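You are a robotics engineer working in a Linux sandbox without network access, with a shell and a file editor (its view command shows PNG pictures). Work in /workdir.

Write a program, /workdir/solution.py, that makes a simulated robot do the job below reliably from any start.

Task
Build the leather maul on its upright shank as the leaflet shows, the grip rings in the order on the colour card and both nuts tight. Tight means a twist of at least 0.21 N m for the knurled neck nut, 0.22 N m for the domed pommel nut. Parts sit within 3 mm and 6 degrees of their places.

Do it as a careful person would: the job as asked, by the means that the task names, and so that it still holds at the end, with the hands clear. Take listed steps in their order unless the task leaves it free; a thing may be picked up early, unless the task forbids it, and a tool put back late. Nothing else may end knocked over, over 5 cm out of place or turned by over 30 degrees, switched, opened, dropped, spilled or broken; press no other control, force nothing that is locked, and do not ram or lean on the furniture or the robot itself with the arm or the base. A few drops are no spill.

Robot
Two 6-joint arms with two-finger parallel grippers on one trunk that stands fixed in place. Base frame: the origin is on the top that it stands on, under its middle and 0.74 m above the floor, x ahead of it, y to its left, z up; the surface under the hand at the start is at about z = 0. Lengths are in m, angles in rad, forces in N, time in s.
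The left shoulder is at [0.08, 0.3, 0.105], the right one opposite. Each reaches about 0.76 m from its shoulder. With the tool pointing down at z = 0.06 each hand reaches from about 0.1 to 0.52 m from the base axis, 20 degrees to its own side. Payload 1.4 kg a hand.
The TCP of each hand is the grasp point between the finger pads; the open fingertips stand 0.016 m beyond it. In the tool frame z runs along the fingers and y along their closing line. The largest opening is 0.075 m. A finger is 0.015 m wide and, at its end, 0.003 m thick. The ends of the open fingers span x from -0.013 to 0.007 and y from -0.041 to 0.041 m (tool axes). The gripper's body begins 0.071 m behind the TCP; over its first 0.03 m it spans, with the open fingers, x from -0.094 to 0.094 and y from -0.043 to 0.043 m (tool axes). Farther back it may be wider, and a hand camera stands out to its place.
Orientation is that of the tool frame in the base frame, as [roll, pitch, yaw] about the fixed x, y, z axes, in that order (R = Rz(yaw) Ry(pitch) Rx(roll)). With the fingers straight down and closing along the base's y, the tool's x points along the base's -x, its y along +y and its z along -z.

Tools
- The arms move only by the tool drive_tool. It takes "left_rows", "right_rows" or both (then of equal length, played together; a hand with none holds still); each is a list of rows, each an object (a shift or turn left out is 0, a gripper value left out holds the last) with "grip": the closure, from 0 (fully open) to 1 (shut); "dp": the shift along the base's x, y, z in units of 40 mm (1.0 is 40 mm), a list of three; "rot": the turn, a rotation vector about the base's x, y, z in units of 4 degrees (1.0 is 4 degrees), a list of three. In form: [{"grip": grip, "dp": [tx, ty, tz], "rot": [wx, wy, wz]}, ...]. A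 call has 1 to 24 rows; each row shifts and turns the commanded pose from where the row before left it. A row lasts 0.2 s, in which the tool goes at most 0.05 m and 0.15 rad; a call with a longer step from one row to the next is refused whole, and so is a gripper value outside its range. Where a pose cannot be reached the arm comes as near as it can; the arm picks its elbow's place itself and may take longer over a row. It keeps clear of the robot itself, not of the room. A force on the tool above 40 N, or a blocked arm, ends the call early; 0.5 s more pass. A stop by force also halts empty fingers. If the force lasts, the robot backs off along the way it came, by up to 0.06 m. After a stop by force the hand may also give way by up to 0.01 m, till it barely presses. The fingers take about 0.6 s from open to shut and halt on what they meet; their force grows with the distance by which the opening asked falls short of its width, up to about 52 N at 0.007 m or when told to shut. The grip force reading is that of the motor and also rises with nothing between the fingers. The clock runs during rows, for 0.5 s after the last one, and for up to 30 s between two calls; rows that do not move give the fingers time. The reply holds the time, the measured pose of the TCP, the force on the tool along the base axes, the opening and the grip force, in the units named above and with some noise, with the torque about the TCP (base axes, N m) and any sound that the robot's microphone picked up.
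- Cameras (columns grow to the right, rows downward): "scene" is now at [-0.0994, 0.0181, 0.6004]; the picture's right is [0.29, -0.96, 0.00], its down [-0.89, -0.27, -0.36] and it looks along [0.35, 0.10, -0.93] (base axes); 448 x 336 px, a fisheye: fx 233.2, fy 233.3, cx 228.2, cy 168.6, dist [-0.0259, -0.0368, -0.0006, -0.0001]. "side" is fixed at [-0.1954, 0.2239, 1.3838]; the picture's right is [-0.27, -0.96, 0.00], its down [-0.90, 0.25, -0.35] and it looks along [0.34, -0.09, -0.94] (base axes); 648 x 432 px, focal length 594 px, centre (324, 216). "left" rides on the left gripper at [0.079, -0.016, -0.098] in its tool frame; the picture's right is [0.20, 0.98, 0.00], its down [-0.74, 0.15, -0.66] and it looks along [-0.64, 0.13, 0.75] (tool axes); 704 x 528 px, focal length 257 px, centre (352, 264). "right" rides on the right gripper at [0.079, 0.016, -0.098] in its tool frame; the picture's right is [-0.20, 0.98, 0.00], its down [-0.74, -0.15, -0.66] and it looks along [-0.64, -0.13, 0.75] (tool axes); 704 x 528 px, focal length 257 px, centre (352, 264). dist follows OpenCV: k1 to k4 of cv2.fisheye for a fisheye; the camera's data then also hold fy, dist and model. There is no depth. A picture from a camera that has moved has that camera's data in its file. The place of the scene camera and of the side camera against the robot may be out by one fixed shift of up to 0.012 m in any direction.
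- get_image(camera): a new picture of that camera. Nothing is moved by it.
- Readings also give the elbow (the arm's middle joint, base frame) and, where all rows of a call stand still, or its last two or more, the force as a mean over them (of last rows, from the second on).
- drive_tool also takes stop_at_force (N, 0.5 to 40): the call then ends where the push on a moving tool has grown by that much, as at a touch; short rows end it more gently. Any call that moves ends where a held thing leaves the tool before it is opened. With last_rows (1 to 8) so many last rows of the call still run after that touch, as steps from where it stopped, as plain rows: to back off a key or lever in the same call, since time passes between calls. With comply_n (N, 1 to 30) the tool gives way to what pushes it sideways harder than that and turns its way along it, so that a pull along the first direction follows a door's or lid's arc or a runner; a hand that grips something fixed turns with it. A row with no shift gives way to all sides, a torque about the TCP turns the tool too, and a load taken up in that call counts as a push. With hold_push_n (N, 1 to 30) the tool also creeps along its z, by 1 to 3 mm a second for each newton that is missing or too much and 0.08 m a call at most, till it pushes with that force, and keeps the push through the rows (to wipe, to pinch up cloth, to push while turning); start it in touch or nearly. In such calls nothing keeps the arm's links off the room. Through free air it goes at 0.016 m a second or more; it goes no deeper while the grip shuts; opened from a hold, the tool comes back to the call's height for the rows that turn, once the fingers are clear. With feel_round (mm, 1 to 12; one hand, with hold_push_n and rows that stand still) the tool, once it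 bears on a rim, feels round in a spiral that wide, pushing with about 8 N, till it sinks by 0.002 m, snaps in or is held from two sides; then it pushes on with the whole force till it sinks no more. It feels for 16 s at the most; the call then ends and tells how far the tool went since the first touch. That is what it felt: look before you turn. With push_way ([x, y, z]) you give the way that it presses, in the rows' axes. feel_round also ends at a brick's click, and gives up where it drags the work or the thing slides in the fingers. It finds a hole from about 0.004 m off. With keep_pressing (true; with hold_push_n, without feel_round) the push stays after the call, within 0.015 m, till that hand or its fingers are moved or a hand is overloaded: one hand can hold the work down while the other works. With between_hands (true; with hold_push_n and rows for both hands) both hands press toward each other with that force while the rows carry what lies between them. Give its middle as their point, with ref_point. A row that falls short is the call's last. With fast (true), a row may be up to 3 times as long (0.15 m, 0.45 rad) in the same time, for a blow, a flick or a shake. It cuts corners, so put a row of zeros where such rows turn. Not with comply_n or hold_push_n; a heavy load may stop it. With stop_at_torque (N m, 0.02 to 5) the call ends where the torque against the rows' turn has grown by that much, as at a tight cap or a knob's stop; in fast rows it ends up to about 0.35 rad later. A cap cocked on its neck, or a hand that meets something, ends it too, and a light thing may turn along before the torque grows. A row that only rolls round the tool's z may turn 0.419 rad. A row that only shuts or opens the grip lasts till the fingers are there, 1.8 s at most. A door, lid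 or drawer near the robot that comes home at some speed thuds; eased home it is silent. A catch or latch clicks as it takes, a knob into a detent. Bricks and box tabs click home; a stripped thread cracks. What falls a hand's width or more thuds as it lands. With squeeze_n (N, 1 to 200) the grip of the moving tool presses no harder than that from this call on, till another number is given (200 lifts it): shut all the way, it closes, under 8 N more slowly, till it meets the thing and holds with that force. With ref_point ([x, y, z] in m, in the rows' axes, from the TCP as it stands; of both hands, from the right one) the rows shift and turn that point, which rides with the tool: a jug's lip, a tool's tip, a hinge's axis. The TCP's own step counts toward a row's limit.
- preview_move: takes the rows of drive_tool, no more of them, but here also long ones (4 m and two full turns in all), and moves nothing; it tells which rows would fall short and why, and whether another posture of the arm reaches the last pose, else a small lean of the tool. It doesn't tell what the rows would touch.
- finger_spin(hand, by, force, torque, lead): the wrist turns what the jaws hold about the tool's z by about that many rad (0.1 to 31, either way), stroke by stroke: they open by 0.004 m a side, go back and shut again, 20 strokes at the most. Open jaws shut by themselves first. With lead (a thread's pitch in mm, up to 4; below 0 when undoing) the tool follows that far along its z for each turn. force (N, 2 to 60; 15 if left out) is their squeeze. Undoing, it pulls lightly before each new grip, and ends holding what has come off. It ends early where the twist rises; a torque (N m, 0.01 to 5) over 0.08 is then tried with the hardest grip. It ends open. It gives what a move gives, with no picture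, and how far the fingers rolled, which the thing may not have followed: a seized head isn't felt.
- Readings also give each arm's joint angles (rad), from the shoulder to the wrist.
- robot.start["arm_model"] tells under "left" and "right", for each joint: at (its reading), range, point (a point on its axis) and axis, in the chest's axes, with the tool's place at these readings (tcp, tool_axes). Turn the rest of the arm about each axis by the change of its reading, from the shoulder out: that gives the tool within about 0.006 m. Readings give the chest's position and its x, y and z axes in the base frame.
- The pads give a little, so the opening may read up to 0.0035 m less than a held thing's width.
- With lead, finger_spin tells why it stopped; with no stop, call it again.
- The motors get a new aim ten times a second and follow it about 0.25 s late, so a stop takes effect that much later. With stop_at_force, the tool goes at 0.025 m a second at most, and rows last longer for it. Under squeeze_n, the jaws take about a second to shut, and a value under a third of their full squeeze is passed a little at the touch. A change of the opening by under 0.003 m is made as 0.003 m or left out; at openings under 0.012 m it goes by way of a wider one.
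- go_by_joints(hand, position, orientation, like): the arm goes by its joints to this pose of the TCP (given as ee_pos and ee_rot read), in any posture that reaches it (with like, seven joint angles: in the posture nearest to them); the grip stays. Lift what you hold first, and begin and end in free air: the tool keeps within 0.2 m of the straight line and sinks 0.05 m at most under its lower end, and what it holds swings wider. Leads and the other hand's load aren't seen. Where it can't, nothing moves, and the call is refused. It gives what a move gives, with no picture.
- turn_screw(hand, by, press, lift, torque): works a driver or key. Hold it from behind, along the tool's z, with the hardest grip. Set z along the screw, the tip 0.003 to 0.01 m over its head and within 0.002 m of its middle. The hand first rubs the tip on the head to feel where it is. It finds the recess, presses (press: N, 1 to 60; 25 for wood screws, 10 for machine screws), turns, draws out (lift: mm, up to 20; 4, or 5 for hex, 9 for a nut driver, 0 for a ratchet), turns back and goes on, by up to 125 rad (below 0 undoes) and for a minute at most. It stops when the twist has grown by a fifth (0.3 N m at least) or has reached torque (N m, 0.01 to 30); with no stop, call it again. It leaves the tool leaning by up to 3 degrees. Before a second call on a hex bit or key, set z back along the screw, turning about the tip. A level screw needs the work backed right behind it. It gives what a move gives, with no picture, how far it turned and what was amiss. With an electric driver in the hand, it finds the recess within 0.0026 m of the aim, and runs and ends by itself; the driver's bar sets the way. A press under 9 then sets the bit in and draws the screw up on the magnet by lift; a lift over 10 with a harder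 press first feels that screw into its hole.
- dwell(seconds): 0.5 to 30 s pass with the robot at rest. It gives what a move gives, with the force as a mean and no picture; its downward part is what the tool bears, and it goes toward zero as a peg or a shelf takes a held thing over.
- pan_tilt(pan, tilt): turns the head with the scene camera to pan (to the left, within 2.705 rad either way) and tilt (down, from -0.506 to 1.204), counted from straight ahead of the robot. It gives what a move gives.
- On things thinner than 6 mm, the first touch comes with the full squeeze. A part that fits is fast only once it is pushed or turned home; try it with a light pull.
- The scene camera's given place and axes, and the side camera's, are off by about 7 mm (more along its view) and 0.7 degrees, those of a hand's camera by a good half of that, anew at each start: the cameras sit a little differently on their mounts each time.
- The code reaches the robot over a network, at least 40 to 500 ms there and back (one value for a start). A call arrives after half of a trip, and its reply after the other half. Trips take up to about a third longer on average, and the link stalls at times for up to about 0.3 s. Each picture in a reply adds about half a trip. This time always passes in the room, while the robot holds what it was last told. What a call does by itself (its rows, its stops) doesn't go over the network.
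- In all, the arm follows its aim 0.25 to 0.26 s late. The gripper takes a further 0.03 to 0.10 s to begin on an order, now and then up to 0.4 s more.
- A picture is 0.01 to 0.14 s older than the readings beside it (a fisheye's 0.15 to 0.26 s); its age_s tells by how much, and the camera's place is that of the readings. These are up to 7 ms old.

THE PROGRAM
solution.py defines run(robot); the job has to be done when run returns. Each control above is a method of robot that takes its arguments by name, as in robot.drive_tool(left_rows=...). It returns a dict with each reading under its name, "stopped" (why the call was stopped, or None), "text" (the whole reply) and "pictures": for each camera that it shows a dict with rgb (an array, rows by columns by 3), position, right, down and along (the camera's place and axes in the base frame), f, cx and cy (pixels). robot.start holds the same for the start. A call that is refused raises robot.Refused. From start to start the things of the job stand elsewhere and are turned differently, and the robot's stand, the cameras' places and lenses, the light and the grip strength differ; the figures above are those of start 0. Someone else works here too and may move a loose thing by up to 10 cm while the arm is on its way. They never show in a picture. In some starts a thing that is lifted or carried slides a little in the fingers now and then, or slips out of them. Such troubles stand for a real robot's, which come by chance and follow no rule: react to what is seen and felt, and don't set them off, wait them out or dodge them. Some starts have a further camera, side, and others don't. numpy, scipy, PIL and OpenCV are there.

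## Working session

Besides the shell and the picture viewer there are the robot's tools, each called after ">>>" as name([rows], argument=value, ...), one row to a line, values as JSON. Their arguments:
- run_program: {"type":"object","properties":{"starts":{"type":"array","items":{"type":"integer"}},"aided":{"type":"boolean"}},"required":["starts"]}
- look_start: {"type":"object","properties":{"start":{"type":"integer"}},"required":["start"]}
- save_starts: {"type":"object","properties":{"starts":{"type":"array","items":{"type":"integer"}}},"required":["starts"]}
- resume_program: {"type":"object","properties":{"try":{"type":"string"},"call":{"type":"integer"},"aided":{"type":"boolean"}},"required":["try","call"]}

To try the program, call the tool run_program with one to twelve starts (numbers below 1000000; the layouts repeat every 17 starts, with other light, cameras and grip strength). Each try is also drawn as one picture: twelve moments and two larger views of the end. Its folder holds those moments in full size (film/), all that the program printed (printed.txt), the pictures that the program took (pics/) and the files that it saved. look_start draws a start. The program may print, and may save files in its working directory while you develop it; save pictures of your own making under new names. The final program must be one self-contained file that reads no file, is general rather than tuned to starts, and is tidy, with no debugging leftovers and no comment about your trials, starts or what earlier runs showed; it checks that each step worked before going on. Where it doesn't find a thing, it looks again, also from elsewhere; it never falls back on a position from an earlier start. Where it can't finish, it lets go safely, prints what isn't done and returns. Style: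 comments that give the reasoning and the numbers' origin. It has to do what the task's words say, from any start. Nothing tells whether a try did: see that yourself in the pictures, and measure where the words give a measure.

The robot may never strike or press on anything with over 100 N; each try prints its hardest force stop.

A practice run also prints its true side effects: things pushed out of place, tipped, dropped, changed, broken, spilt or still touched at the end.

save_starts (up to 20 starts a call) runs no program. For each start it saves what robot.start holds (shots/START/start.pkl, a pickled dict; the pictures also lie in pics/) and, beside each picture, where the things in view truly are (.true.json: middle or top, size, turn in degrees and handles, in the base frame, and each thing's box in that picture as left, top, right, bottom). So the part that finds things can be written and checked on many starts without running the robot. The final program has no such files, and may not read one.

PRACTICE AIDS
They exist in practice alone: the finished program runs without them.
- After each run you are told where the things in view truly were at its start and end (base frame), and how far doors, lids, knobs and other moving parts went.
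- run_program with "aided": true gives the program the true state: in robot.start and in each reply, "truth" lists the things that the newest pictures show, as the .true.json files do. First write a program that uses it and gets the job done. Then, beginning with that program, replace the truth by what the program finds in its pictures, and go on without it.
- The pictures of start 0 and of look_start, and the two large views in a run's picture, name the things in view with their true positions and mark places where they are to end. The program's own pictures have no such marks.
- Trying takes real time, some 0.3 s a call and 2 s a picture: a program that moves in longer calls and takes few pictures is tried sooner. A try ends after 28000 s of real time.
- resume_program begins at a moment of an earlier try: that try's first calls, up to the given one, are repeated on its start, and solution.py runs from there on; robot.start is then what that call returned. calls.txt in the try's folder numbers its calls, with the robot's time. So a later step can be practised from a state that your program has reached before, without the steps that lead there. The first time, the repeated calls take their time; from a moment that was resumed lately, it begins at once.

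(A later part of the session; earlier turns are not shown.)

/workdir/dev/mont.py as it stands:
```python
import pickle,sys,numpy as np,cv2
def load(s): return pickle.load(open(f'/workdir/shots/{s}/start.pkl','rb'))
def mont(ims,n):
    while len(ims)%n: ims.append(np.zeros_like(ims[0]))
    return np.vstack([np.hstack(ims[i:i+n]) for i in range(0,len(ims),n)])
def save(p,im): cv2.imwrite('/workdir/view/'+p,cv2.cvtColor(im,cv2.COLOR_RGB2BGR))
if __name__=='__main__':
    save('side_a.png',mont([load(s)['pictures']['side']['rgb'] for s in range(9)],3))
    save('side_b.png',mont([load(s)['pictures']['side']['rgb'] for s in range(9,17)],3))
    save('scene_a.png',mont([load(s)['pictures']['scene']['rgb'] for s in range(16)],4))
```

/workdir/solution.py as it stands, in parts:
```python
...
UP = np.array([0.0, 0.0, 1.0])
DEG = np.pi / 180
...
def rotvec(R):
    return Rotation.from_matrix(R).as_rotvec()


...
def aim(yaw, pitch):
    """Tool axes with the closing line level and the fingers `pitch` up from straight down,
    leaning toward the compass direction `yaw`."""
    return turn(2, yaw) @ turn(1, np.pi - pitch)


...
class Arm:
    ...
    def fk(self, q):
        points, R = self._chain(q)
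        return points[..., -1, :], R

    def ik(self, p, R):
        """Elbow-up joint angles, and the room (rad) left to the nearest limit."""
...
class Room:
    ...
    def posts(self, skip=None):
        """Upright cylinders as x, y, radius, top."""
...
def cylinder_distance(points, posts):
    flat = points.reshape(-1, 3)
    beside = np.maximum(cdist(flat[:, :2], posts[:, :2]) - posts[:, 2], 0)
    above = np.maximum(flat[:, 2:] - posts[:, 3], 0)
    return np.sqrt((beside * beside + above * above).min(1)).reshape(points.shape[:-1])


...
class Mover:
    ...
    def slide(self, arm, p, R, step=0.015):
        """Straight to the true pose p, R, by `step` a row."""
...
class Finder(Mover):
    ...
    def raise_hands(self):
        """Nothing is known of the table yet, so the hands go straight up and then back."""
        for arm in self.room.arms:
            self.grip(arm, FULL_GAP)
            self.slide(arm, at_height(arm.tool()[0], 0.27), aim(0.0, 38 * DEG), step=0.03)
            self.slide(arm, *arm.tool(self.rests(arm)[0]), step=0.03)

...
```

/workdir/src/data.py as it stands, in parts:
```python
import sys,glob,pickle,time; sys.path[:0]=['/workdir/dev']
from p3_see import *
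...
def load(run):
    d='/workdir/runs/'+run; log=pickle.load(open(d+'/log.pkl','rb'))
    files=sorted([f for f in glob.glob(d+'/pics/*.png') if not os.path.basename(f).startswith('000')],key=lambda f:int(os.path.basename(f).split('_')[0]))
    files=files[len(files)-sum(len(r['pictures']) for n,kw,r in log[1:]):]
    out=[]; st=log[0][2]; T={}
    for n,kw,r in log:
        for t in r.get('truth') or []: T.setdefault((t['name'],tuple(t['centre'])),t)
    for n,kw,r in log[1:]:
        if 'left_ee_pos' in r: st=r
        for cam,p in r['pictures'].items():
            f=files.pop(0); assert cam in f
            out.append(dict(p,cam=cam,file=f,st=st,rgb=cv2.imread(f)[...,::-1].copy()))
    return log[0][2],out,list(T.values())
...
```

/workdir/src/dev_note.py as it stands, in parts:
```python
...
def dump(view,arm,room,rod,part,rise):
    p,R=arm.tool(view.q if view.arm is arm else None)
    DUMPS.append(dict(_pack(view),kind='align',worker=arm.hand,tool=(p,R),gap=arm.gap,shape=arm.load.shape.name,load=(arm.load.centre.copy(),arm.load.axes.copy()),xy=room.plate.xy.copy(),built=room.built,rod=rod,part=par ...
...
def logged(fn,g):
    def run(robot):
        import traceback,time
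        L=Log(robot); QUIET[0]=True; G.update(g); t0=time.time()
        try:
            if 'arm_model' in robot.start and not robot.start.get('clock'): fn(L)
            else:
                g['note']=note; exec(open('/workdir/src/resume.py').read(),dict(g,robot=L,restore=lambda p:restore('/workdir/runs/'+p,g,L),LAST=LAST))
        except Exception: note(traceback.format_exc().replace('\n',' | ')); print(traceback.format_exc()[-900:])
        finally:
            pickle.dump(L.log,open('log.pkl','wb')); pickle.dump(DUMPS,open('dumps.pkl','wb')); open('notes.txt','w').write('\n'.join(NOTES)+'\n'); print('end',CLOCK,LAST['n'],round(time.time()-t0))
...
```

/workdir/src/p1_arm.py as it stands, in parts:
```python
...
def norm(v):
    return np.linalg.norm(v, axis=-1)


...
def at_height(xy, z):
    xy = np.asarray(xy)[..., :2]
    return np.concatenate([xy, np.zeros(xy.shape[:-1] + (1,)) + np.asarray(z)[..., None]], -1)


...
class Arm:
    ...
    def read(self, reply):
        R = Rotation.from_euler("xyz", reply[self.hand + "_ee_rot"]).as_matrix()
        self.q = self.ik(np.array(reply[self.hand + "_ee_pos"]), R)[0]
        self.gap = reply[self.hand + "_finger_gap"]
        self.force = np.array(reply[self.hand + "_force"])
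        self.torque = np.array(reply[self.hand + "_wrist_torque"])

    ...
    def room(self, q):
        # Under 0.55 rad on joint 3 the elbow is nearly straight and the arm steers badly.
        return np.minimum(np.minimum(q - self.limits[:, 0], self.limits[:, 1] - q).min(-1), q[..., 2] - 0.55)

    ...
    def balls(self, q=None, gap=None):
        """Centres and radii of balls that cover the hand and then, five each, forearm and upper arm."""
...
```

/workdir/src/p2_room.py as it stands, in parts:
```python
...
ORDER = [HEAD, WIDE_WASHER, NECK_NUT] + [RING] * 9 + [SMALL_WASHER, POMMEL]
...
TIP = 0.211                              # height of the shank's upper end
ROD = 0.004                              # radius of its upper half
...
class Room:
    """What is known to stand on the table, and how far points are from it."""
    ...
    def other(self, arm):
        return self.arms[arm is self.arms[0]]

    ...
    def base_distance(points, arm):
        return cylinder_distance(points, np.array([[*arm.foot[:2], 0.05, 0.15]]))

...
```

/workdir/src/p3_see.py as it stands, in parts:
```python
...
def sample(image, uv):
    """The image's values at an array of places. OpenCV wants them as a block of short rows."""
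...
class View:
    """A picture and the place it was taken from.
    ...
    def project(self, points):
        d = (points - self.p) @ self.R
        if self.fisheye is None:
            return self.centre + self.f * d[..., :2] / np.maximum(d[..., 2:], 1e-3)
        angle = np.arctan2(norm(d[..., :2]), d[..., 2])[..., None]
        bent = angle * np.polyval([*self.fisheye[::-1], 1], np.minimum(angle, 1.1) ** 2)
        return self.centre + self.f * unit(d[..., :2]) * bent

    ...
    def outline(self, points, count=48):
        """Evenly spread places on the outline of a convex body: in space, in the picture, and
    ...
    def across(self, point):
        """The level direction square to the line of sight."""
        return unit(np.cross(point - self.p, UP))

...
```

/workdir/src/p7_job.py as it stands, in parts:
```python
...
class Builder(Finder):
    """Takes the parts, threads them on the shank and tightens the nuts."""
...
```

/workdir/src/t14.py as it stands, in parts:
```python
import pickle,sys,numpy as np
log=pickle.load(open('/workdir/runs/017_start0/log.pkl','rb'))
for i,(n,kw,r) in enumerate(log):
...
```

>>> run_program(starts=[0,19,21], aided=true)

```text
start 0: the program ran to its end; ended at 1144 s after 600 calls; force stops 0; side effects: none; picture: runs/021_start0/film.png
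truly, at the start (base frame, m): maul head middle [0.38, 0.026, 0.03], turned 109.0 degrees; wide brass washer middle [0.238, 0.388, 0.004], turned 100.0 degrees; leather grip ring middle [0.274, -0.277, 0.005], turned 88.0 degrees; leather grip ring middle [0.303, 0.229, 0.005], turned -41.0 degrees; leather grip ring middle [0.251, -0.084, 0.005], turned 87.0 degrees; leather grip ring middle [0.48, 0.016, 0.005], turned 152.0 degrees; leather grip ring middle [0.252, 0.16, 0.005], turned 106.0 degrees; leather grip ring middle [0.024, -0.145, 0.005], turned 115.0 degrees; leather grip ring middle [0.133, 0.181, 0.005], turned 146.0 degrees; leather grip ring middle [0.248, -0.142, 0.005], turned -154.0 degrees; leather grip ring middle [0.375, 0.152, 0.005], turned -72.0 degrees; small brass washer middle [0.141, -0.277, 0.004], turned -141.0 degrees; knurled neck nut middle [0.275, -0.212, 0.007], turned -41.0 degrees; domed pommel nut middle [0.154, 0.087, 0.011], turned 161.0 degrees; colour card middle [0.473, 0.358, 0.068], turned -107.0 degrees; leaflet middle [0.521, -0.262, 0.133], turned -91.0 degrees
truly, at the end (base frame, m): maul head middle [0.28, 0.06, 0.05], turned 98.0 degrees; wide brass washer middle [0.28, 0.06, 0.084], turned 29.0 degrees; leather grip ring middle [0.28, 0.06, 0.137], turned 155.0 degrees; leather grip ring middle [0.303, 0.229, 0.005], turned -41.0 degrees; leather grip ring middle [0.28, 0.06, 0.127], turned 95.0 degrees; leather grip ring middle [0.28, 0.06, 0.157], turned 145.0 degrees; leather grip ring middle [0.28, 0.06, 0.147], turned 115.0 degrees; leather grip ring middle [0.279, 0.06, 0.107], turned 95.0 degrees; leather grip ring middle [0.133, 0.181, 0.005], turned 146.0 degrees; leather grip ring middle [0.28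, 0.06, 0.117], turned -135.0 degrees; leather grip ring middle [0.375, 0.152, 0.005], turned -72.0 degrees; small brass washer middle [0.141, -0.277, 0.004], turned -141.0 degrees; knurled neck nut middle [0.28, 0.06, 0.095], turned -30.0 degrees; domed pommel nut middle [0.154, 0.087, 0.011], turned 161.0 degrees; colour card middle [0.473, 0.358, 0.068], turned -107.0 degrees; leaflet middle [0.521, -0.262, 0.133], turned -91.0 degrees
Trying again: the neck nut is no longer where it was.
Trying again: the fingers do not get down beside the ring.
Trying again: the fingers do not get down beside the ring.
Trying again: the fingers do not get down beside the ring.
Trying again: the fingers do not get down beside the ring.
Trying again: the fingers do not get down beside the ring.
Trying again: the fingers do not get down beside the ring.
Trying again: the fingers do not get down beside the ring.
Trying again: the fingers do not get down beside the ring.
Trying again: the fingers do not get down beside the ring.
Trying again: the fingers do not get down beside the ring.
Stopped: the ring could not be put on. Not done: ring, ring, ring, small washer, pommel nut.
end [1144.0, 600] 75 504

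start 19: the program ran to its end; ended at 1182 s after 856 calls; force stops 0; side effects: none; picture: runs/021_start19/film.png
truly, at the start (base frame, m): maul head middle [0.239, 0.142, 0.03], turned 40.0 degrees; wide brass washer middle [0.166, 0.026, 0.004], turned -8.0 degrees; leather grip ring middle [0.232, -0.024, 0.005], turned 77.0 degrees; leather grip ring middle [0.133, 0.24, 0.005], turned 98.0 degrees; leather grip ring middle [0.191, -0.181, 0.005], turned 82.0 degrees; leather grip ring middle [0.331, 0.36, 0.005], turned 130.0 degrees; leather grip ring middle [0.249, 0.231, 0.005], turned 44.0 degrees; leather grip ring middle [0.306, -0.204, 0.005], turned -89.0 degrees; leather grip ring middle [0.34, -0.13, 0.005], turned -31.0 degrees; leather grip ring middle [0.401, -0.038, 0.005], turned 154.0 degrees; leather grip ring middle [0.472, 0.051, 0.005], turned 124.0 degrees; small brass washer middle [0.395, -0.321, 0.004], turned 101.0 degrees; knurled neck nut middle [0.137, -0.085, 0.007], turned -55.0 degrees; domed pommel nut middle [0.417, -0.109, 0.011], turned -25.0 degrees; colour card middle [0.539, 0.269, 0.068], turned -107.0 degrees; leaflet middle [0.586, -0.221, 0.133], turned -90.0 degrees
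truly, at the end (base frame, m): maul head middle [0.33, 0.01, 0.05], turned 52.0 degrees; wide brass washer middle [0.33, 0.01, 0.084], turned 22.0 degrees; leather grip ring middle [0.33, 0.01, 0.127], turned 67.0 degrees; leather grip ring middle [0.133, 0.24, 0.005], turned 98.0 degrees; leather grip ring middle [0.33, 0.01, 0.117], turned 109.0 degrees; leather grip ring middle [0.331, 0.36, 0.005], turned 130.0 degrees; leather grip ring middle [0.331, 0.01, 0.137], turned 5.0 degrees; leather grip ring middle [0.216, 0.085, 0.005], turned 147.0 degrees; leather grip ring middle [0.331, 0.01, 0.147], turned -22.0 degrees; leather grip ring middle [0.33, 0.01, 0.107], turned 83.0 degrees; leather grip ring middle [0.472, 0.051, 0.005], turned 124.0 degrees; small brass washer middle [0.395, -0.321, 0.004], turned 101.0 degrees; knurled neck nut middle [0.33, 0.01, 0.095], turned 84.0 degrees; domed pommel nut middle [0.417, -0.109, 0.011], turned -25.0 degrees; colour card middle [0.539, 0.269, 0.068], turned -107.0 degrees; maul shank middle [0.33, 0.01, 0.11], turned -90.0 degrees
Trying again: the wide washer does not go on the shank.
Trying again: the ring does not go on the shank.
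Trying again: the fingers do not get down beside the ring.
Trying again: the fingers do not get down beside the ring.
Trying again: the fingers do not get down beside the ring.
Trying again: the fingers do not get down beside the ring.
Trying again: the fingers do not get down beside the ring.
Trying again: the fingers do not get down beside the ring.
Trying again: the fingers do not get down beside the ring.
Trying again: the fingers do not get down beside the ring.
Trying again: the fingers do not get down beside the ring.
Trying again: the fingers do not get down beside the ring.
Stopped: the ring could not be put on. Not done: ring, ring, small washer, pommel nut.
end [1182.2, 856] 163 624

start 21: the program ran to its end; ended at 1324 s after 793 calls; force stops 0; side effects: none; picture: runs/021_start21/film.png
truly, at the start (base frame, m): maul head middle [0.201, 0.102, 0.03], turned -121.0 degrees; wide brass washer middle [0.267, 0.332, 0.004], turned -169.0 degrees; leather grip ring middle [0.37, 0.066, 0.005], turned 16.0 degrees; leather grip ring middle [0.266, 0.397, 0.005], turned -3.0 degrees; leather grip ring middle [0.443, -0.019, 0.005], turned -35.0 degrees; leather grip ring middle [0.381, 0.327, 0.005], turned 155.0 degrees; leather grip ring middle [0.421, 0.477, 0.005], turned 155.0 degrees; leather grip ring middle [0.216, -0.026, 0.005], turned -69.0 degrees; leather grip ring middle [0.452, 0.143, 0.005], turned -148.0 degrees; leather grip ring middle [0.313, -0.002, 0.005], turned 76.0 degrees; leather grip ring middle [0.255, 0.475, 0.005], turned -47.0 degrees; small brass washer middle [0.438, -0.076, 0.004], turned -174.0 degrees; knurled neck nut middle [0.285, 0.088, 0.007], turned 94.0 degrees; domed pommel nut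 middle [0.144, -0.049, 0.011], turned -96.0 degrees; maul shank middle [0.33, 0.21, 0.11], turned -90.0 degrees; colour card middle [0.606, 0.422, 0.068], turned -92.0 degrees
truly, at the end (base frame, m): maul head middle [0.329, 0.21, 0.05], turned -37.0 degrees; wide brass washer middle [0.33, 0.211, 0.084], turned 69.0 degrees; leather grip ring middle [0.33, 0.21, 0.107], turned 35.0 degrees; leather grip ring middle [0.33, 0.21, 0.117], turned -47.0 degrees; leather grip ring middle [0.33, 0.21, 0.127], turned -8.0 degrees; leather grip ring middle [0.33, 0.21, 0.147], turned 131.0 degrees; leather grip ring middle [0.331, 0.21, 0.137], turned 111.0 degrees; leather grip ring middle [0.242, 0.038, 0.005], turned -60.0 degrees; leather grip ring middle [0.329, 0.21, 0.157], turned -172.0 degrees; leather grip ring middle [0.33, 0.21, 0.167], turned 107.0 degrees; leather grip ring middle [0.33, 0.209, 0.177], turned -108.0 degrees; small brass washer middle [0.33, 0.21, 0.186], turned -147.0 degrees; knurled neck nut middle [0.33, 0.21, 0.095], turned 106.0 degrees; domed pommel nut middle [0.367, 0.342, 0.011], turned -8.0 degrees; maul shank middle [0.33, 0.21, 0.11], turned -89.0 degrees
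Trying again: the left arm cannot reach there.
Trying again: the left arm cannot reach there.
Trying again: the left arm cannot reach there.
Trying again: the left arm cannot reach there.
Trying again: the left arm cannot reach there.
Trying again: the left arm cannot reach there.
Trying again: the left arm cannot reach there.
Trying again: the left arm cannot reach there.
Trying again: the left arm cannot reach there.
Trying again: the left arm cannot reach there.
Stopped: the pommel nut could not be put on. Not done: pommel nut.
end [1323.5, 793] 113 625
```

```bash
cd /workdir; for s in 0 19 21; do echo == $s; grep -v 'assign\|checkpoint' runs/021_start$s/notes.txt | grep '!\|TROUBLE\|relay\|seated\|TRUE nut' | cut -c1-200 | awk '!s[substr($0,index($0,"]"),70)]++' | head -48; done
```

```text
== 0
[192s #83] seated -1.0 0.752
[246s #113] seated 0.5 0.887
[255s #118] TROUBLE the neck nut is no longer where it was
[343s #160] seated -12.0 0.605
[360s #167]    TRUE nut [(0.105, -122.0, 1), (0.11, -90.0, 1)]
[372s #172]    TRUE nut [(0.104, 128.0, 0), (0.11, -91.0, 0)]
[388s #178]    TRUE nut [(0.104, 19.0, 0), (0.11, -91.0, 0)]
[403s #184]    TRUE nut [(0.104, -91.0, 1), (0.11, -91.0, 1)]
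[415s #189]    TRUE nut [(0.103, 161.0, 1), (0.11, -91.0, 1)]
[428s #194]    TRUE nut [(0.102, 50.0, 0), (0.11, -91.0, 0)]
[441s #199]    TRUE nut [(0.102, -60.0, 1), (0.11, -91.0, 1)]
[454s #204]    TRUE nut [(0.102, -169.0, 1), (0.11, -91.0, 1)]
[466s #209]    TRUE nut [(0.101, 81.0, 1), (0.11, -91.0, 1)]
[479s #214]    TRUE nut [(0.101, -28.0, 1), (0.11, -90.0, 1)]
[495s #220]    TRUE nut [(0.1, -137.0, 0), (0.11, -91.0, 0)]
[508s #225]    TRUE nut [(0.099, 113.0, 1), (0.11, -91.0, 1)]
[523s #231]    TRUE nut [(0.099, 4.0, 0), (0.11, -91.0, 0)]
[535s #236]    TRUE nut [(0.098, -106.0, 1), (0.11, -91.0, 1)]
[550s #242]    TRUE nut [(0.098, 145.0, 1), (0.11, -91.0, 1)]
[562s #247]    TRUE nut [(0.097, 35.0, 1), (0.11, -91.0, 1)]
[576s #252]    TRUE nut [(0.097, -74.0, 0), (0.11, -91.0, 0)]
[592s #258]    TRUE nut [(0.096, 176.0, 0), (0.11, -91.0, 0)]
[605s #263]    ! drive_tool stopped in row 15 (left hand): the held thing left the tool; the commanded pose is now the measured one
[605s #263]    TRUE nut [(0.096, 168.0, 0), (0.11, -91.0, 0)]
[618s #268]    TRUE nut [(0.096, 59.0, 1), (0.11, -91.0, 1)]
[631s #274]    ! drive_tool stopped in row 12 (left hand): the torque grew by the amount asked; the commanded pose is now the measured one
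[631s #274]    TRUE nut [(0.095, -22.0, 0), (0.11, -90.0, 0)]
[641s #279]    ! drive_tool stopped in row 3 (left hand): the torque grew by the amount asked; the commanded pose is now the measured one
[641s #279]    TRUE nut [(0.095, -28.0, 0), (0.11, -88.0, 0)]
[648s #284]    TRUE nut [(0.095, -29.0, 0), (0.11, -88.0, 0)]
[653s #288] seated -12.0 0.874
[710s #319] seated -2.0 0.834
[759s #349] seated -1.5 0.743
[810s #380] seated -1.5 0.887
[858s #407] seated -1.5 0.789
[903s #433] seated -6.5 0.945
[961s #467] seated -6.5 0.889
[976s #473]    ! drive_tool right hand out of reach, approached as far as the arm can: row 2 (row 2: the arm would meet the robot's body; short by 0.007 m and 0.0 rad)
[983s #479] TROUBLE the fingers do not get down beside the ring
== 19
[119s #58]    ! drive_tool left hand out of reach, approached as far as the arm can: row 7 (row 7: the arm would meet the other arm; short by 0.013 m and 0.035 rad)
[151s #80] seated -2.0 0.752
[252s #160] TROUBLE the wide washer does not go on the shank
[300s #195] seated 3.0 0.832
[343s #230] seated 7.0 0.744
[357s #237]    TRUE nut [(0.101, -133.0, 0), (0.11, -91.0, 0)]
[367s #241]    TRUE nut [(0.101, 118.0, 1), (0.11, -91.0, 1)]
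[378s #246]    TRUE nut [(0.1, 8.0, 0), (0.11, -91.0, 0)]
[390s #251]    TRUE nut [(0.099, -101.0, 0), (0.11, -91.0, 0)]
[401s #256]    TRUE nut [(0.099, 149.0, 0), (0.11, -91.0, 0)]
[413s #261]    TRUE nut [(0.098, 39.0, 1), (0.11, -91.0, 1)]
[424s #266]    TRUE nut [(0.098, -71.0, 1), (0.11, -91.0, 1)]
[435s #271]    TRUE nut [(0.097, -180.0, 0), (0.11, -91.0, 0)]
[445s #275]    TRUE nut [(0.097, 71.0, 1), (0.11, -91.0, 1)]
[456s #280]    TRUE nut [(0.096, -39.0, 0), (0.11, -91.0, 0)]
[467s #285]    TRUE nut [(0.096, -149.0, 1), (0.11, -91.0, 1)]
[479s #291]    TRUE nut [(0.095, 101.0, 0), (0.11, -91.0, 0)]
[487s #296]    ! drive_tool stopped in row 3 (left hand): the torque grew by the amount asked; the commanded pose is now the measured one
[487s #296]    TRUE nut [(0.095, 93.0, 0), (0.11, -89.0, 0)]
[493s #301]    TRUE nut [(0.095, 87.0, 0), (0.11, -89.0, 0)]
[499s #306]    TRUE nut [(0.095, 85.0, 0), (0.11, -89.0, 0)]
[503s #310] seated 0.0 0.691
[521s #319]    ! drive_tool right hand out of reach, approached as far as the arm can: row 13 (row 13: the arm would meet the other arm; short by 0.018 m and 0.087 rad)
[584s #357]    ! drive_tool heard: thud
[586s #359] seated -7.5 0.694
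[658s #417] seated -12.0 0.746
[708s #448] seated -10.5 0.883
[754s #479] seated -11.0 0.86
[844s #557] TROUBLE the ring does not go on the shank
[893s #595] seated -10.0 0.867
[978s #668] seated 34.5 0.592
[1042s #712] seated 30.0 0.59
[1058s #724] TROUBLE the fingers do not get down beside the ring
== 21
[175s #87] seated -2.0 0.683
[217s #115] seated 0.5 0.844
[272s #149] seated 109.5 0.55
[286s #154]    ! drive_tool left hand out of reach, approached as far as the arm can: row 7 (row 7: the arm would meet the robot's body; short by 0.006 m and 0.035 rad)
[299s #159]    TRUE nut [(0.105, 10.0, 0), (0.11, -91.0, 0)]
[310s #164]    TRUE nut [(0.104, -100.0, 0), (0.11, -91.0, 0)]
[319s #168]    TRUE nut [(0.104, 150.0, 0), (0.11, -91.0, 0)]
[329s #172]    TRUE nut [(0.103, 41.0, 0), (0.11, -91.0, 0)]
[340s #177]    TRUE nut [(0.103, -68.0, 0), (0.11, -91.0, 0)]
[352s #182]    TRUE nut [(0.102, -178.0, 0), (0.11, -91.0, 0)]
[362s #186]    TRUE nut [(0.102, 73.0, 0), (0.11, -91.0, 0)]
[372s #190]    TRUE nut [(0.101, -36.0, 0), (0.11, -91.0, 0)]
[382s #194]    TRUE nut [(0.101, -146.0, 0), (0.11, -91.0, 0)]
[393s #199]    TRUE nut [(0.1, 105.0, 0), (0.11, -91.0, 0)]
[402s #203]    TRUE nut [(0.1, -4.0, 0), (0.11, -91.0, 0)]
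[414s #208]    TRUE nut [(0.099, -113.0, 0), (0.11, -91.0, 0)]
[423s #212]    TRUE nut [(0.099, 138.0, 1), (0.11, -91.0, 1)]
[434s #216]    TRUE nut [(0.098, 29.0, 1), (0.11, -91.0, 1)]
[445s #221]    TRUE nut [(0.098, -80.0, 0), (0.11, -91.0, 0)]
[455s #225]    TRUE nut [(0.097, 170.0, 1), (0.11, -91.0, 1)]
[466s #230]    TRUE nut [(0.097, 60.0, 0), (0.11, -91.0, 0)]
[481s #237]    TRUE nut [(0.096, -49.0, 0), (0.11, -91.0, 0)]
[491s #241]    TRUE nut [(0.096, -158.0, 0), (0.11, -91.0, 0)]
[501s #246]    ! drive_tool stopped in row 14 (left hand): the torque grew by the amount asked; the commanded pose is now the measured one
[501s #246]    TRUE nut [(0.095, 108.0, 0), (0.11, -89.0, 0)]
[509s #251]    ! drive_tool stopped in row 3 (left hand): the torque grew by the amount asked; the commanded pose is now the measured one
[509s #251]    TRUE nut [(0.095, 107.0, 0), (0.11, -88.0, 0)]
[514s #256]    TRUE nut [(0.095, 106.0, 0), (0.11, -89.0, 0)]
[518s #260] seated -0.5 0.72
[539s #272]    ! drive_tool right hand out of reach, approached as far as the arm can: row 23 (row 23: the arm would meet the other arm; short by 0.008 m and 0.017 rad)
[565s #293] seated -0.5 0.881
[606s #323] seated -0.5 0.747
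[662s #356] seated -7.0 0.914
[747s #408] seated -12.0 0.0
[792s #440] seated -10.5 0.88
[827s #468] seated -11.0 0.901
[878s #499] seated -11.5 0.894
[925s #529] seated -10.0 0.709
[956s #550] seated -11.0 0.884
[1012s #584] seated -10.0 0.801
[1035s #597] TROUBLE the left arm cannot reach there
```

```bash
cd /workdir; grep -v 'assign\|checkpoint' runs/021_start19/notes.txt | cut -c1-130 | awk -F'[][#]' '$3>=81 && $3<=195' | grep -v aimed | head -64; grep -v 'assign\|checkpoint' runs/021_start21/notes.txt | cut -c1-130 | awk -F'[][#]' '$3>=357 && $3<=410'
```

```text
[164s #86] take wide washer left -69 30 off [-0.1  -0.62  0.05] map [-0.08  0.19]
[167s #88] gap 44.8
[174s #90]    ! drive_tool left hand out of reach, approached as far as the arm can: row 3 (row 3: the arm would meet the other ar
[178s #93]    part [ 0.5 -2.5] 0.0 0.885
[178s #93]    rod right -7.0 0.232 range 0.256
[178s #94]    rod left -2.0 0.358 range 0.141
[178s #94] align [-5.01  6.08  0.  ]
[181s #97]    part [ 0.5 -3. ] 0.0 0.881
[181s #97]    rod right -4.8 0.22 range 0.257
[181s #98]    rod left -0.8 0.291 range 0.141
[181s #98] align [-1.59  0.34  0.  ]
[187s #104]    TRUE along,side,up [-7.8   0.37  9.  ] tilt 0 model up 8.801
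[190s #105] sunk 1.317 [ 2.32 -1.95 -1.32] [-0.6  0.3  1.6]
[194s #109]    part [ 0.25 -3.  ] -4.0 0.873
[194s #109]    rod right -1.4 0.237 range 0.257
[194s #110]    rod left -0.2 0.248 range 0.141
[194s #110] align [ 0.43 -1.63  0.  ]
[200s #116]    TRUE along,side,up [-5.65 -0.23  6.  ] tilt 5 model up 6.222
[204s #117] sunk 1.694 [ 2.57 -2.36 -1.69] [-0.2  0.5  2. ]
[207s #121]    part [ 0.75 -2.5 ] -8.0 0.857
[207s #121]    rod right -0.8 0.263 range 0.256
[207s #122]    rod left 0.6 0.256 range 0.141
[207s #122] align [-1.03  0.13  0.  ]
[210s #125]    TRUE along,side,up [-5.65 -0.26  5.  ] tilt 8 model up 5.821
[213s #126] sunk 2.595 [ 1.11 -1.69 -2.59] [ 0.6  0.  -0.1]
[217s #130]    part [ 1. -2.] -8.0 0.812
[217s #130]    rod right -0.6 0.258 range 0.254
[217s #131]    rod left 1.0 0.261 range 0.141
[217s #131] align [-0.28  0.78  0.  ]
[220s #134]    TRUE along,side,up [-9.15 -1.09  6.  ] tilt 10 model up 6.005
[223s #135] sunk 1.775 [ 1.53 -1.41 -1.77] [-0.3 -0.3  2.6]
[227s #139]    part [ 0.25 -2.5 ] -8.0 0.814
[227s #139]    rod right -2.4 0.246 range 0.254
[227s #140]    rod left -0.6 0.226 range 0.141
[227s #140] align [0.07 1.   0.  ]
[233s #146]    TRUE along,side,up [-7.8   0.37  6.  ] tilt 10 model up 6.099
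[236s #147] sunk 2.409 [ 2.42 -2.01 -2.41] [-0.5  0.3  3. ]
[240s #151]    part [ 0.  -2.5] -12.0 0.773
[240s #151]    rod right -1.2 0.24 range 0.254
[240s #152]    rod left 0.6 0.244 range 0.141
[240s #152] align [-0.65 -0.26  0.  ]
[246s #158]    TRUE along,side,up [-7.67 -2.48  8.  ] tilt 15 model up 7.586
[250s #159] sunk 1.82 [ 2.1  -1.83 -1.82] [-0.7  0.4  2.4]
[252s #160] TROUBLE the wide washer does not go on the shank
[265s #169] plan 1 wide washer [0.32 0.14] 1.0 left
[273s #177] take wide washer left -32 30 off [ 0.16 -0.15 -0.05] map [ 0.1  -0.15]
[276s #179] gap 44.5
[287s #185]    part [ 1.25 -4.5 ] 4.0 0.873
[287s #185]    rod right 3.0 0.168 range 0.242
[287s #186]    rod left 0.0 0.242 range 0.142
[287s #186] align [ 1.5 -1.4  0. ]
[288s #188]    TRUE along,side,up [-6.32 -1.    3.  ] tilt 5 model up 5.803
[292s #189] sunk 12.349 [  2.31  -2.65 -12.35] [ 0.9 -1.  -1.5]
[297s #192] let down 76.753 78.829 [ 0.8 -0.8 -0.4]
[300s #195] seated 3.0 0.832
[300s #195] plan 2 neck nut [ 0.13 -0.09] 1.0 left
[683s #368] take ring left -72 35 off [-0.98 -0.08  0.84] map [-0.24  0.11]
[686s #370] gap 30.9
[694s #373]    ! drive_tool left hand out of reach, approached as far as the arm can: row 4 (row 4: the arm would meet the other a
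[695s #374]    ! drive_tool left hand out of reach, approached as far as the arm can: row 1 (row 1: the arm would meet the other a
[696s #375]    ! drive_tool left hand out of reach, approached as far as the arm can: row 1 (row 1: the arm would meet the other a
[696s #376]    ! drive_tool left hand out of reach, approached as far as the arm can: row 1 (row 1: the arm would meet the other a
[697s #377]    ! drive_tool left hand out of reach, approached as far as the arm can: row 1 (row 1: the arm would meet the other a
[698s #378]    ! drive_tool left hand out of reach, approached as far as the arm can: row 1 (row 1: the arm would meet the other a
[699s #379]    ! drive_tool left hand out of reach, approached as far as the arm can: row 1 (row 1: the arm would meet the other a
[700s #380]    ! drive_tool left hand out of reach, approached as far as the arm can: row 1 (row 1: the arm would meet the other a
[700s #381]    part [0. 0.] 0.0 -0.0
[700s #381]    rod right -3.8 0.054 range 0.261
[700s #382]    rod left -5.6 0.0 range 0.132
[700s #382] align [ 88.94 177.34   0.  ]
[701s #383]    ! drive_tool left hand out of reach, approached as far as the arm can: row 1 (row 1: the arm would meet the other a
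[702s #384]    ! drive_tool left hand out of reach, approached as far as the arm can: row 1 (row 1: the arm would meet the other a
[702s #385]    ! drive_tool left hand out of reach, approached as far as the arm can: row 1 (row 1: the arm would meet the other a
[702s #386]    part [0. 0.] 0.0 -0.0
[702s #386]    rod right -1.4 0.045 range 0.261
[702s #387]    rod left 2.0 0.0 range 0.132
[702s #387] align [ 87.07 171.48   0.  ]
[704s #388]    ! drive_tool left hand out of reach, approached as far as the arm can: row 1 (row 1: the arm would meet the other a
[704s #389]    ! drive_tool left hand out of reach, approached as far as the arm can: row 1 (row 1: the arm would meet the other a
[705s #390]    ! drive_tool left hand out of reach, approached as far as the arm can: row 1 (row 1: the arm would meet the other a
[705s #391]    part [0. 0.] 0.0 -0.0
[705s #391]    rod right 3.8 0.053 range 0.26
[705s #392]    rod left -5.4 0.0 range 0.132
[705s #392] align [ 92.88 174.29   0.  ]
[706s #393]    ! drive_tool left hand out of reach, approached as far as the arm can: row 1 (row 1: the arm would meet the other a
[707s #394]    ! drive_tool left hand out of reach, approached as far as the arm can: row 1 (row 1: the arm would meet the other a
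[708s #395]    ! drive_tool left hand out of reach, approached as far as the arm can: row 1 (row 1: the arm would meet the other a
[709s #396]    ! drive_tool left hand out of reach, approached as far as the arm can: row 1 (row 1: the arm would meet the other a
[709s #397]    ! drive_tool left hand out of reach, approached as far as the arm can: row 1 (row 1: the arm would meet the other a
[709s #397] aimed [ -92.89 -174.39 -151.59]
[744s #405] sunk 150.582 [ -92.09 -174.61 -150.58] [ 0.  -0.7 -0.1]
[744s #405] let down 150.582 77.0 [ 0.  -0.7 -0.1]
[747s #408] seated -12.0 0.0
[747s #408] plan 7 ring [0.42 0.48] 0.694 left
```

```bash
cd /workdir/src; cat > dumps.py <<'E'
import sys,glob,pickle,os
from p7_job import *
sys.path[:0]=['/workdir/dev']
from mont import mont,save
np.set_printoptions(precision=2,suppress=True,linewidth=190)
SHP={s.name:s for s in ORDER}
def bright(im): return (255*(im/255.)**.7).astype(np.uint8)
def load(run):
    d='/workdir/runs/'+run; D=pickle.load(open(d+'/dumps.pkl','rb'))
    files=sorted([f for f in glob.glob(d+'/pics/*.png') if not os.path.basename(f).startswith('000')],key=lambda f:int(os.path.basename(f).split('_')[0]))
    log=pickle.load(open(d+'/log.pkl','rb'))
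    files=files[len(files)-sum(len(r['pictures']) for n,kw,r in log[1:]):]
    for x in D: x['file']=files[x['pic']-1]; x['run']=run; assert x['hand'] in x['file']
    return D
def view(x):
    rgb=cv2.imread(x['file'])[...,::-1].copy(); v=View.__new__(View)
    v.tone=np.log(cv2.GaussianBlur(rgb.astype(np.float32),(0,0),.7)+8); v.size=np.array(rgb.shape[1::-1]); v.f=x['f']; v.centre=x['centre']; v.fisheye=None; v.p=x['p']; v.R=x['R']; v.q=x['q']; v.rgb=rgb
    return v
def flat(v,c,w=.035,lo=-.045,hi=.035,px=.00025):
    """upright plane through c facing the camera"""
    a=v.across(c); xs=np.arange(-w,w,px); zs=np.arange(hi,lo,-px)
    P=c+xs[None,:,None]*a+zs[:,None,None]*UP
    im=bright(sample(v.rgb,v.project(P)))
    def to(Q):
        Q=np.atleast_2d(Q); n=np.cross(a,UP); t=((c-v.p)@n)/((Q-v.p)@n); X=v.p+(Q-v.p)*t[:,None]-c
        return np.c_[(X@a+w)/px,(hi-X[:,2])/px]
    return np.ascontiguousarray(im),to
def dots(im,uv,col):
    for u in uv: cv2.circle(im,(int(round(u[0])),int(round(u[1]))),1,col,-1)
def show_align(x):
    v=view(x); c=at_height(x['xy'],TIP); im,to=flat(v,c); a=v.across(c)
    for s in(-1,1): dots(im,to(c+(x['rod']+s*ROD)*a+np.arange(-.035,0,.005)[:,None]*UP),(255,0,0))
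    p,R=x['tool']; sh=SHP[x['shape']]; cen=p+R@x['load'][0]
    if x['hand']!=x['worker']: cen=cen+x['part']*a+x['rise']*UP
    dots(im,to(v.outline(cen+sh.points@(R@x['load'][1]).T,20)[0]),(0,255,0))
    cv2.putText(im,f"{x['run'][-7:]} #{x['clock'][1]} {'own' if x['hand']==x['worker'] else 'w'}",(3,14),0,.45,(255,255,0),1); return im
if __name__=='__main__':
    ims=[]
    for a in sys.argv[1:]:
        r=a.split(':'); ims+=[show_align(x) for x in load(r[0]) if x['kind']=='align' and int(r[1])<=x['clock'][1]<=int(r[2])]
    print(len(ims)); save('a.png',mont(ims,min(len(ims),6)))
E
export OMP_NUM_THREADS=1; python3 dumps.py 021_start19:90:112 021_start19:175:190 021_start21:370:400 021_start19:495:512
```

```text
19
```

View /workdir/view/a.png

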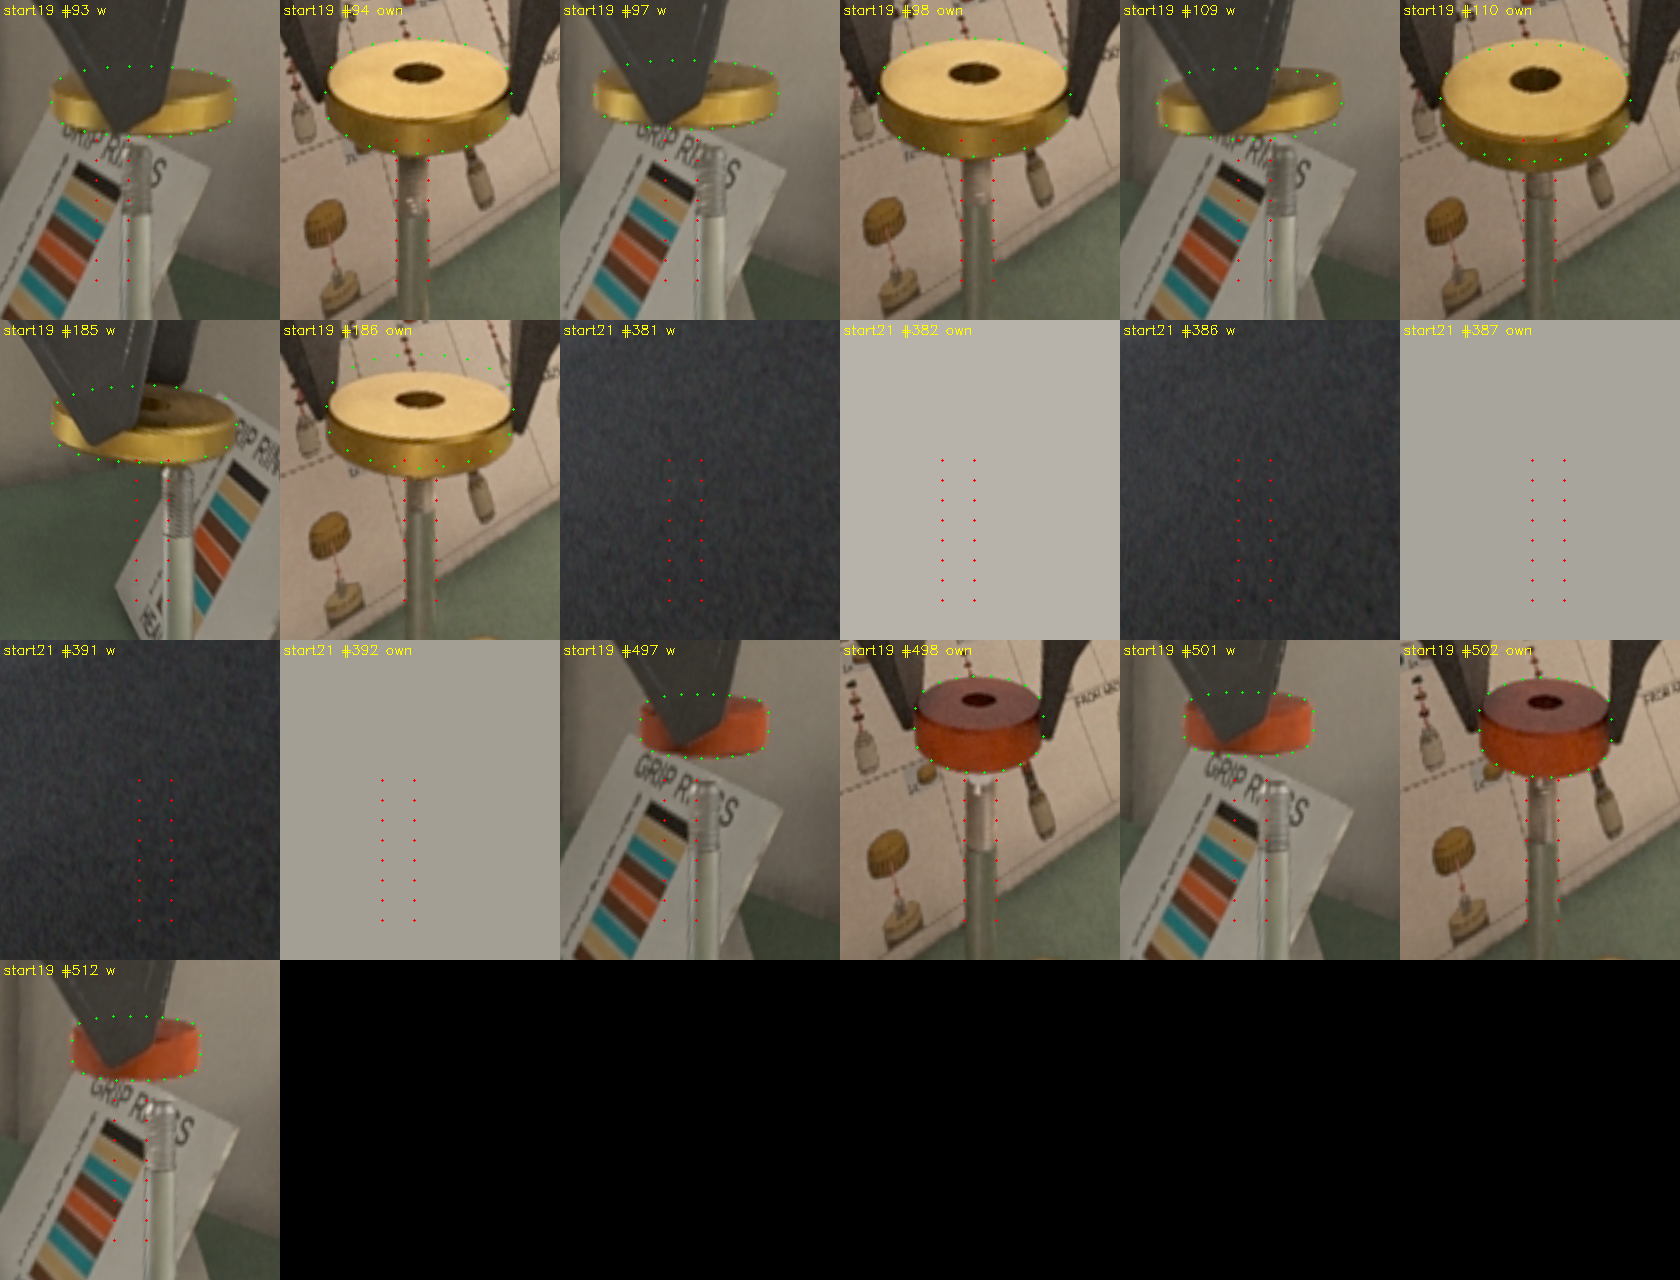

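```bash
cd /workdir/src; export OMP_NUM_THREADS=1; cat > guard.py <<'E'
import sys,glob,pickle,re
from p7_job import *
np.set_printoptions(precision=3,suppress=True,linewidth=190)
names=['f0','f1','f2','f3','f4']*2+['b0','b1','b2','b3','b4','b5','cam']+['fore%d'%i for i in range(5)]+['up%d'%i for i in range(5)]
for d in sys.argv[1:]:
    log=pickle.load(open(f'/workdir/runs/{d}/log.pkl','rb')); room=Room(log[0][2]); last=None
    for a in room.arms: a.errors=a.errors*0
    for i,(n,kw,r) in enumerate(log):
        m=re.search(r'(left|right) hand out of reach.*?row (\d+) \(row \d+: ([^;]*); short by ([\d.]+) m and ([\d.]+)',r.get('text',''))
        if not m: continue
        for a in room.arms: a.read(r)
        arm=room.arms[m[1]=='right']; c,ra=arm.balls(); c2,r2=room.other(arm).balls()
        if last is not None and norm(arm.q-last)<.03: continue
        last=arm.q
        rows=len(kw[m[1]+'_rows'])
        if 'other' in m[3]:
            D=cdist(c,c2)-ra[:,None]-r2; k=np.unravel_index(D.argmin(),D.shape); s=f'{D.min():.3f} {names[k[0]]} {names[k[1]]}'
        else:
            s=''
            for b in room.arms:
                D=room.base_distance(c[:17],b)-ra[:17]; s+=f' {D.min():.3f} {names[D.argmin()]} {c[D.argmin()]-b.foot}' if D.min()<.1 else ''
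            D=cdist(c[:17],c[-10:])-ra[:17,None]-.045; s+=f' self {D.min():.3f}'
        print(d,i,m[1],f'row {m[2]}/{rows}',m[3][-12:],m[4],s,arm.fk(arm.q)[0])
E
python3 guard.py 020_start3 021_start0 021_start19 021_start21; python3 - <<'E'
import pickle
log=pickle.load(open('/workdir/runs/021_start21/log.pkl','rb'))
print(log[373][2]['text']); print(log[373][2].keys()); print(log[0][2]['arm_model']['left'])
E
```

```text
020_start3 360 right row 18/24 he other arm 0.017 0.007 f0 b5 [ 0.208 -0.153  0.268]
020_start3 476 left row 4/5 robot's body 0.005  0.017 b5 [ 0.097 -0.041  0.197] self -0.029 [0.211 0.274 0.03 ]
020_start3 590 right row 4/6 he other arm 0.007 0.005 b5 f4 [ 0.3   -0.022  0.222]
021_start0 473 right row 2/4 robot's body 0.007  0.040 f4 [ 0.019 -0.113  0.147] self -0.030 [0.119 0.192 0.074]
021_start0 486 right row 3/4 robot's body 0.014  0.042 f4 [ 0.018 -0.115  0.145] self -0.030 [0.117 0.191 0.072]
021_start19 58 left row 7/10 he other arm 0.013 0.019 cam b2 [0.286 0.173 0.235]
021_start19 90 left row 3/9 he other arm 0.009 0.039 b5 f0 [0.185 0.021 0.093]
021_start19 319 right row 13/19 he other arm 0.018 0.045 f1 b5 [ 0.386 -0.222  0.27 ]
021_start19 320 left row 1/11 he other arm 0.006 0.045 b5 f1 [ 0.294 -0.21   0.065]
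021_start19 487 left row 1/2 robot's body 0.004  0.027 cam [ 0.06  -0.081  0.066] self -0.030 [0.241 0.223 0.028]
021_start19 715 right row 13/18 he other arm 0.008 0.033 b3 f3 [0.136 0.219 0.15 ]
021_start21 154 left row 7/8 robot's body 0.006  0.022 cam [ 0.088 -0.04   0.114] self -0.030 [0.272 0.238 0.121]
021_start21 272 right row 23/24 he other arm 0.008 0.036 f0 b5 [ 0.385 -0.01   0.25 ]
021_start21 274 left row 1/7 he other arm 0.006 0.036 b5 f0 [0.364 0.074 0.049]
021_start21 337 right row 4/8 he other arm 0.004 0.029 f0 fore4 [0.144 0.087 0.328]
021_start21 373 left row 4/8 he other arm 0.018 0.042 b5 f1 [0.243 0.044 0.077]
021_start21 513 right row 22/24 he other arm 0.012 0.042 f1 b5 [ 0.387 -0.021  0.251]
021_start21 597 left row 19/23 he shoulder) 0.013  self -0.029 [0.263 0.149 0.234]
021_start21 616 left row 5/7 he shoulder) 0.008  self -0.029 [0.269 0.191 0.251]
021_start21 635 left row 9/12 he shoulder) 0.016  self -0.029 [0.283 0.201 0.255]
021_start21 656 left row 5/8 he shoulder) 0.01  self -0.029 [0.287 0.201 0.258]
021_start21 675 left row 7/10 he shoulder) 0.009  self -0.029 [0.281 0.193 0.266]
021_start21 695 left row 5/7 he shoulder) 0.01  self -0.029 [0.269 0.193 0.254]
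021_start21 715 left row 5/7 he shoulder) 0.007  self -0.029 [0.269 0.19  0.251]
021_start21 735 left row 5/8 he shoulder) 0.01  self -0.029 [0.274 0.206 0.276]
021_start21 756 left row 9/12 he shoulder) 0.011  self -0.029 [0.281 0.2   0.255]
021_start21 782 left row 5/7 he shoulder) 0.007  self -0.029 [0.268 0.191 0.251]
clock: 694.1
left_ee_pos: [0.2433, 0.0438, 0.0774]
left_ee_rot: [3.124, 0.505, 2.024]
left_force: [-1.1, -0.7, -1.4]
left_wrist_torque: [-0.04, -0.02, -0.03]
left_finger_gap: 0.0309
left_gripper_force: 26.3
left_joint angles: [0.934, -0.106, 0.0, 2.15, 0.597, 1.499, -0.161]
left_elbow: [0.055, 0.3059, 0.3679]
left hand out of reach, approached as far as the arm can: row 4 (row 4: the arm would meet the other arm; short by 0.018 m and 0.052 rad)
right_ee_pos: [0.3296, 0.0192, 0.2945]
right_ee_rot: [3.051, 0.747, -2.696]
right_force: [-0.7, 0.2, -1.7]
right_wrist_torque: [-0.02, -0.02, 0.02]
right_finger_gap: 0.0749
right_gripper_force: 0.2
right_joint angles: [0.927, 0.23, 0.0, 0.995, 1.197, 1.806, 0.358]
right_elbow: [0.1079, -0.236, 0.362]
left joints allow a turn about the tool's z of: [1.92, 0.0]
chest position: [-0.0001, 0.0, 0.1048]
chest axes: [[1.0, 0.0, 0.0], [0.0, 1.0, 0.0], [0.0, 0.0, 1.0]]
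head pan, tilt: [0.0, 0.7]
dict_keys(['stopped', 'text', 'clock', 'left_ee_pos', 'left_ee_rot', 'left_force', 'left_wrist_torque', 'left_finger_gap', 'left_gripper_force', 'left_joint angles', 'left_elbow', 'left hand out of reach, approached as far as the arm can', 'right_ee_pos', 'right_ee_rot', 'right_force', 'right_wrist_torque', 'right_finger_gap', 'right_gripper_force', 'right_joint angles', 'right_elbow', "left joints allow a turn about the tool's z of", 'chest position', 'chest axes', 'head pan, tilt', 'truth', 'pictures'])
{'at': [0.00646, 0.4496, 0.0, 1.34024, 1.37898, 1.56539, 0.00611], 'range': [[-2.58309, 3.01942], [-1.53589, 2.05949], [0.0, 0.0], [0.03491, 3.05433], [-1.53589, 1.53589], [0.03491, 3.10669], [-2.05949, 2.05949]], 'point': [[0.06, 0.3, -0.0409], [0.08, 0.2998, 0.0], [0.08, 0.2998, 0.0], [0.1947, 0.2991, 0.2378], [0.4469, 0.2974, 0.2431], [0.4844, 0.2972, 0.1681], [0.4439, 0.2973, 0.1339]], 'axis': [[0.0, 0.0, -1.0], [0.0065, 1.0, 0.0], [0.0, 0.0, 0.0], [0.0065, 1.0, 0.0], [0.0065, 1.0, 0.0], [0.9996, -0.0065, -0.0273], [0.0273, 0.0053, 0.9996]], 'slides': [False, False, False, False, False, False, False], 'tcp': [0.3964, 0.2966, 0.0041], 'tool_axes': [[-0.9996, 0.0004, 0.0273], [0.0003, 1.0, -0.0053], [-0.0273, -0.0053, -0.9996]]}
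```

```bash
cd /workdir/src; export OMP_NUM_THREADS=1; grep -m2 'shoulder' ../runs/021_start21/notes.txt; cat > ../dev/probe.py <<'E'
import sys; sys.path[:0]=['/workdir/src']
from p7_job import *
import pickle,time
def run(robot):
    b=Builder(robot); b.raise_hands(); room=b.room; rng=np.random.default_rng(0); out=[]
    for a in room.arms: a.errors=a.errors*0
    arm=room.arms[0]; other=room.arms[1]
    b.slide(arm,np.array([.3,.15,.25]),aim(-.5,.6),step=.03)
    p0,R0=arm.fk(arm.q); t0=time.time(); shown=0
    while len(out)<1100 and time.time()-t0<400:
        foot=room.arms[rng.random()<.35].foot
        a=rng.uniform(-np.pi,np.pi); p=foot+[np.cos(a),np.sin(a),0]*np.array(rng.uniform(.06,.3)); p[2]=rng.choice([.015,.015,.07,rng.uniform(.05,.3)])
        if rng.random()<.2: p[:2]=rng.uniform([-.02,-.25],[.2,.25])
        if p[0]<-.02: continue
        R=aim(np.arctan2(*(p-arm.foot)[1::-1])+rng.uniform(-1.5,1.5),rng.uniform(-30,60)*DEG)
        q,r=arm.ik(p,R)
        if r<.08: continue
        c,ra=arm.balls(q,.075); d=min((room.base_distance(c[:17],x)-ra[:17]).min() for x in room.arms); dm=(cylinder_distance(c,room.posts())-ra).min()
        if not(-.01<min(d,dm)<.08): continue
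        P,RR=arm.fk(np.linspace(arm.q,q,5))
        rows=[{'dp':(s/.04).tolist(),'rot':(t/(4*DEG)).tolist()} for s,t in zip(np.diff(P,axis=0),rotvec(RR[1:]@np.swapaxes(RR[:-1],1,2)))]
        r=robot.preview_move(left_rows=rows); out.append((q,r['text']))
        if shown<3 and 'short' in r['text']: print({k:v for k,v in r.items() if k!='text'}); shown+=1
    pickle.dump(out,open('probe.pkl','wb')); print(len(out),time.time()-t0)
E
cp ../dev/probe.py ../solution.py
```

```text
[1035s #597]    ! drive_tool left hand out of reach, approached as far as the arm can: row 19 (row 19: joint 4 at its end (1 is at the shoulder); short by 0.013 m and 0.052 rad)
[1063s #616]    ! drive_tool left hand out of reach, approached as far as the arm can: row 5 (row 5: joint 4 at its end (1 is at the shoulder); short by 0.008 m and 0.017 rad)
```

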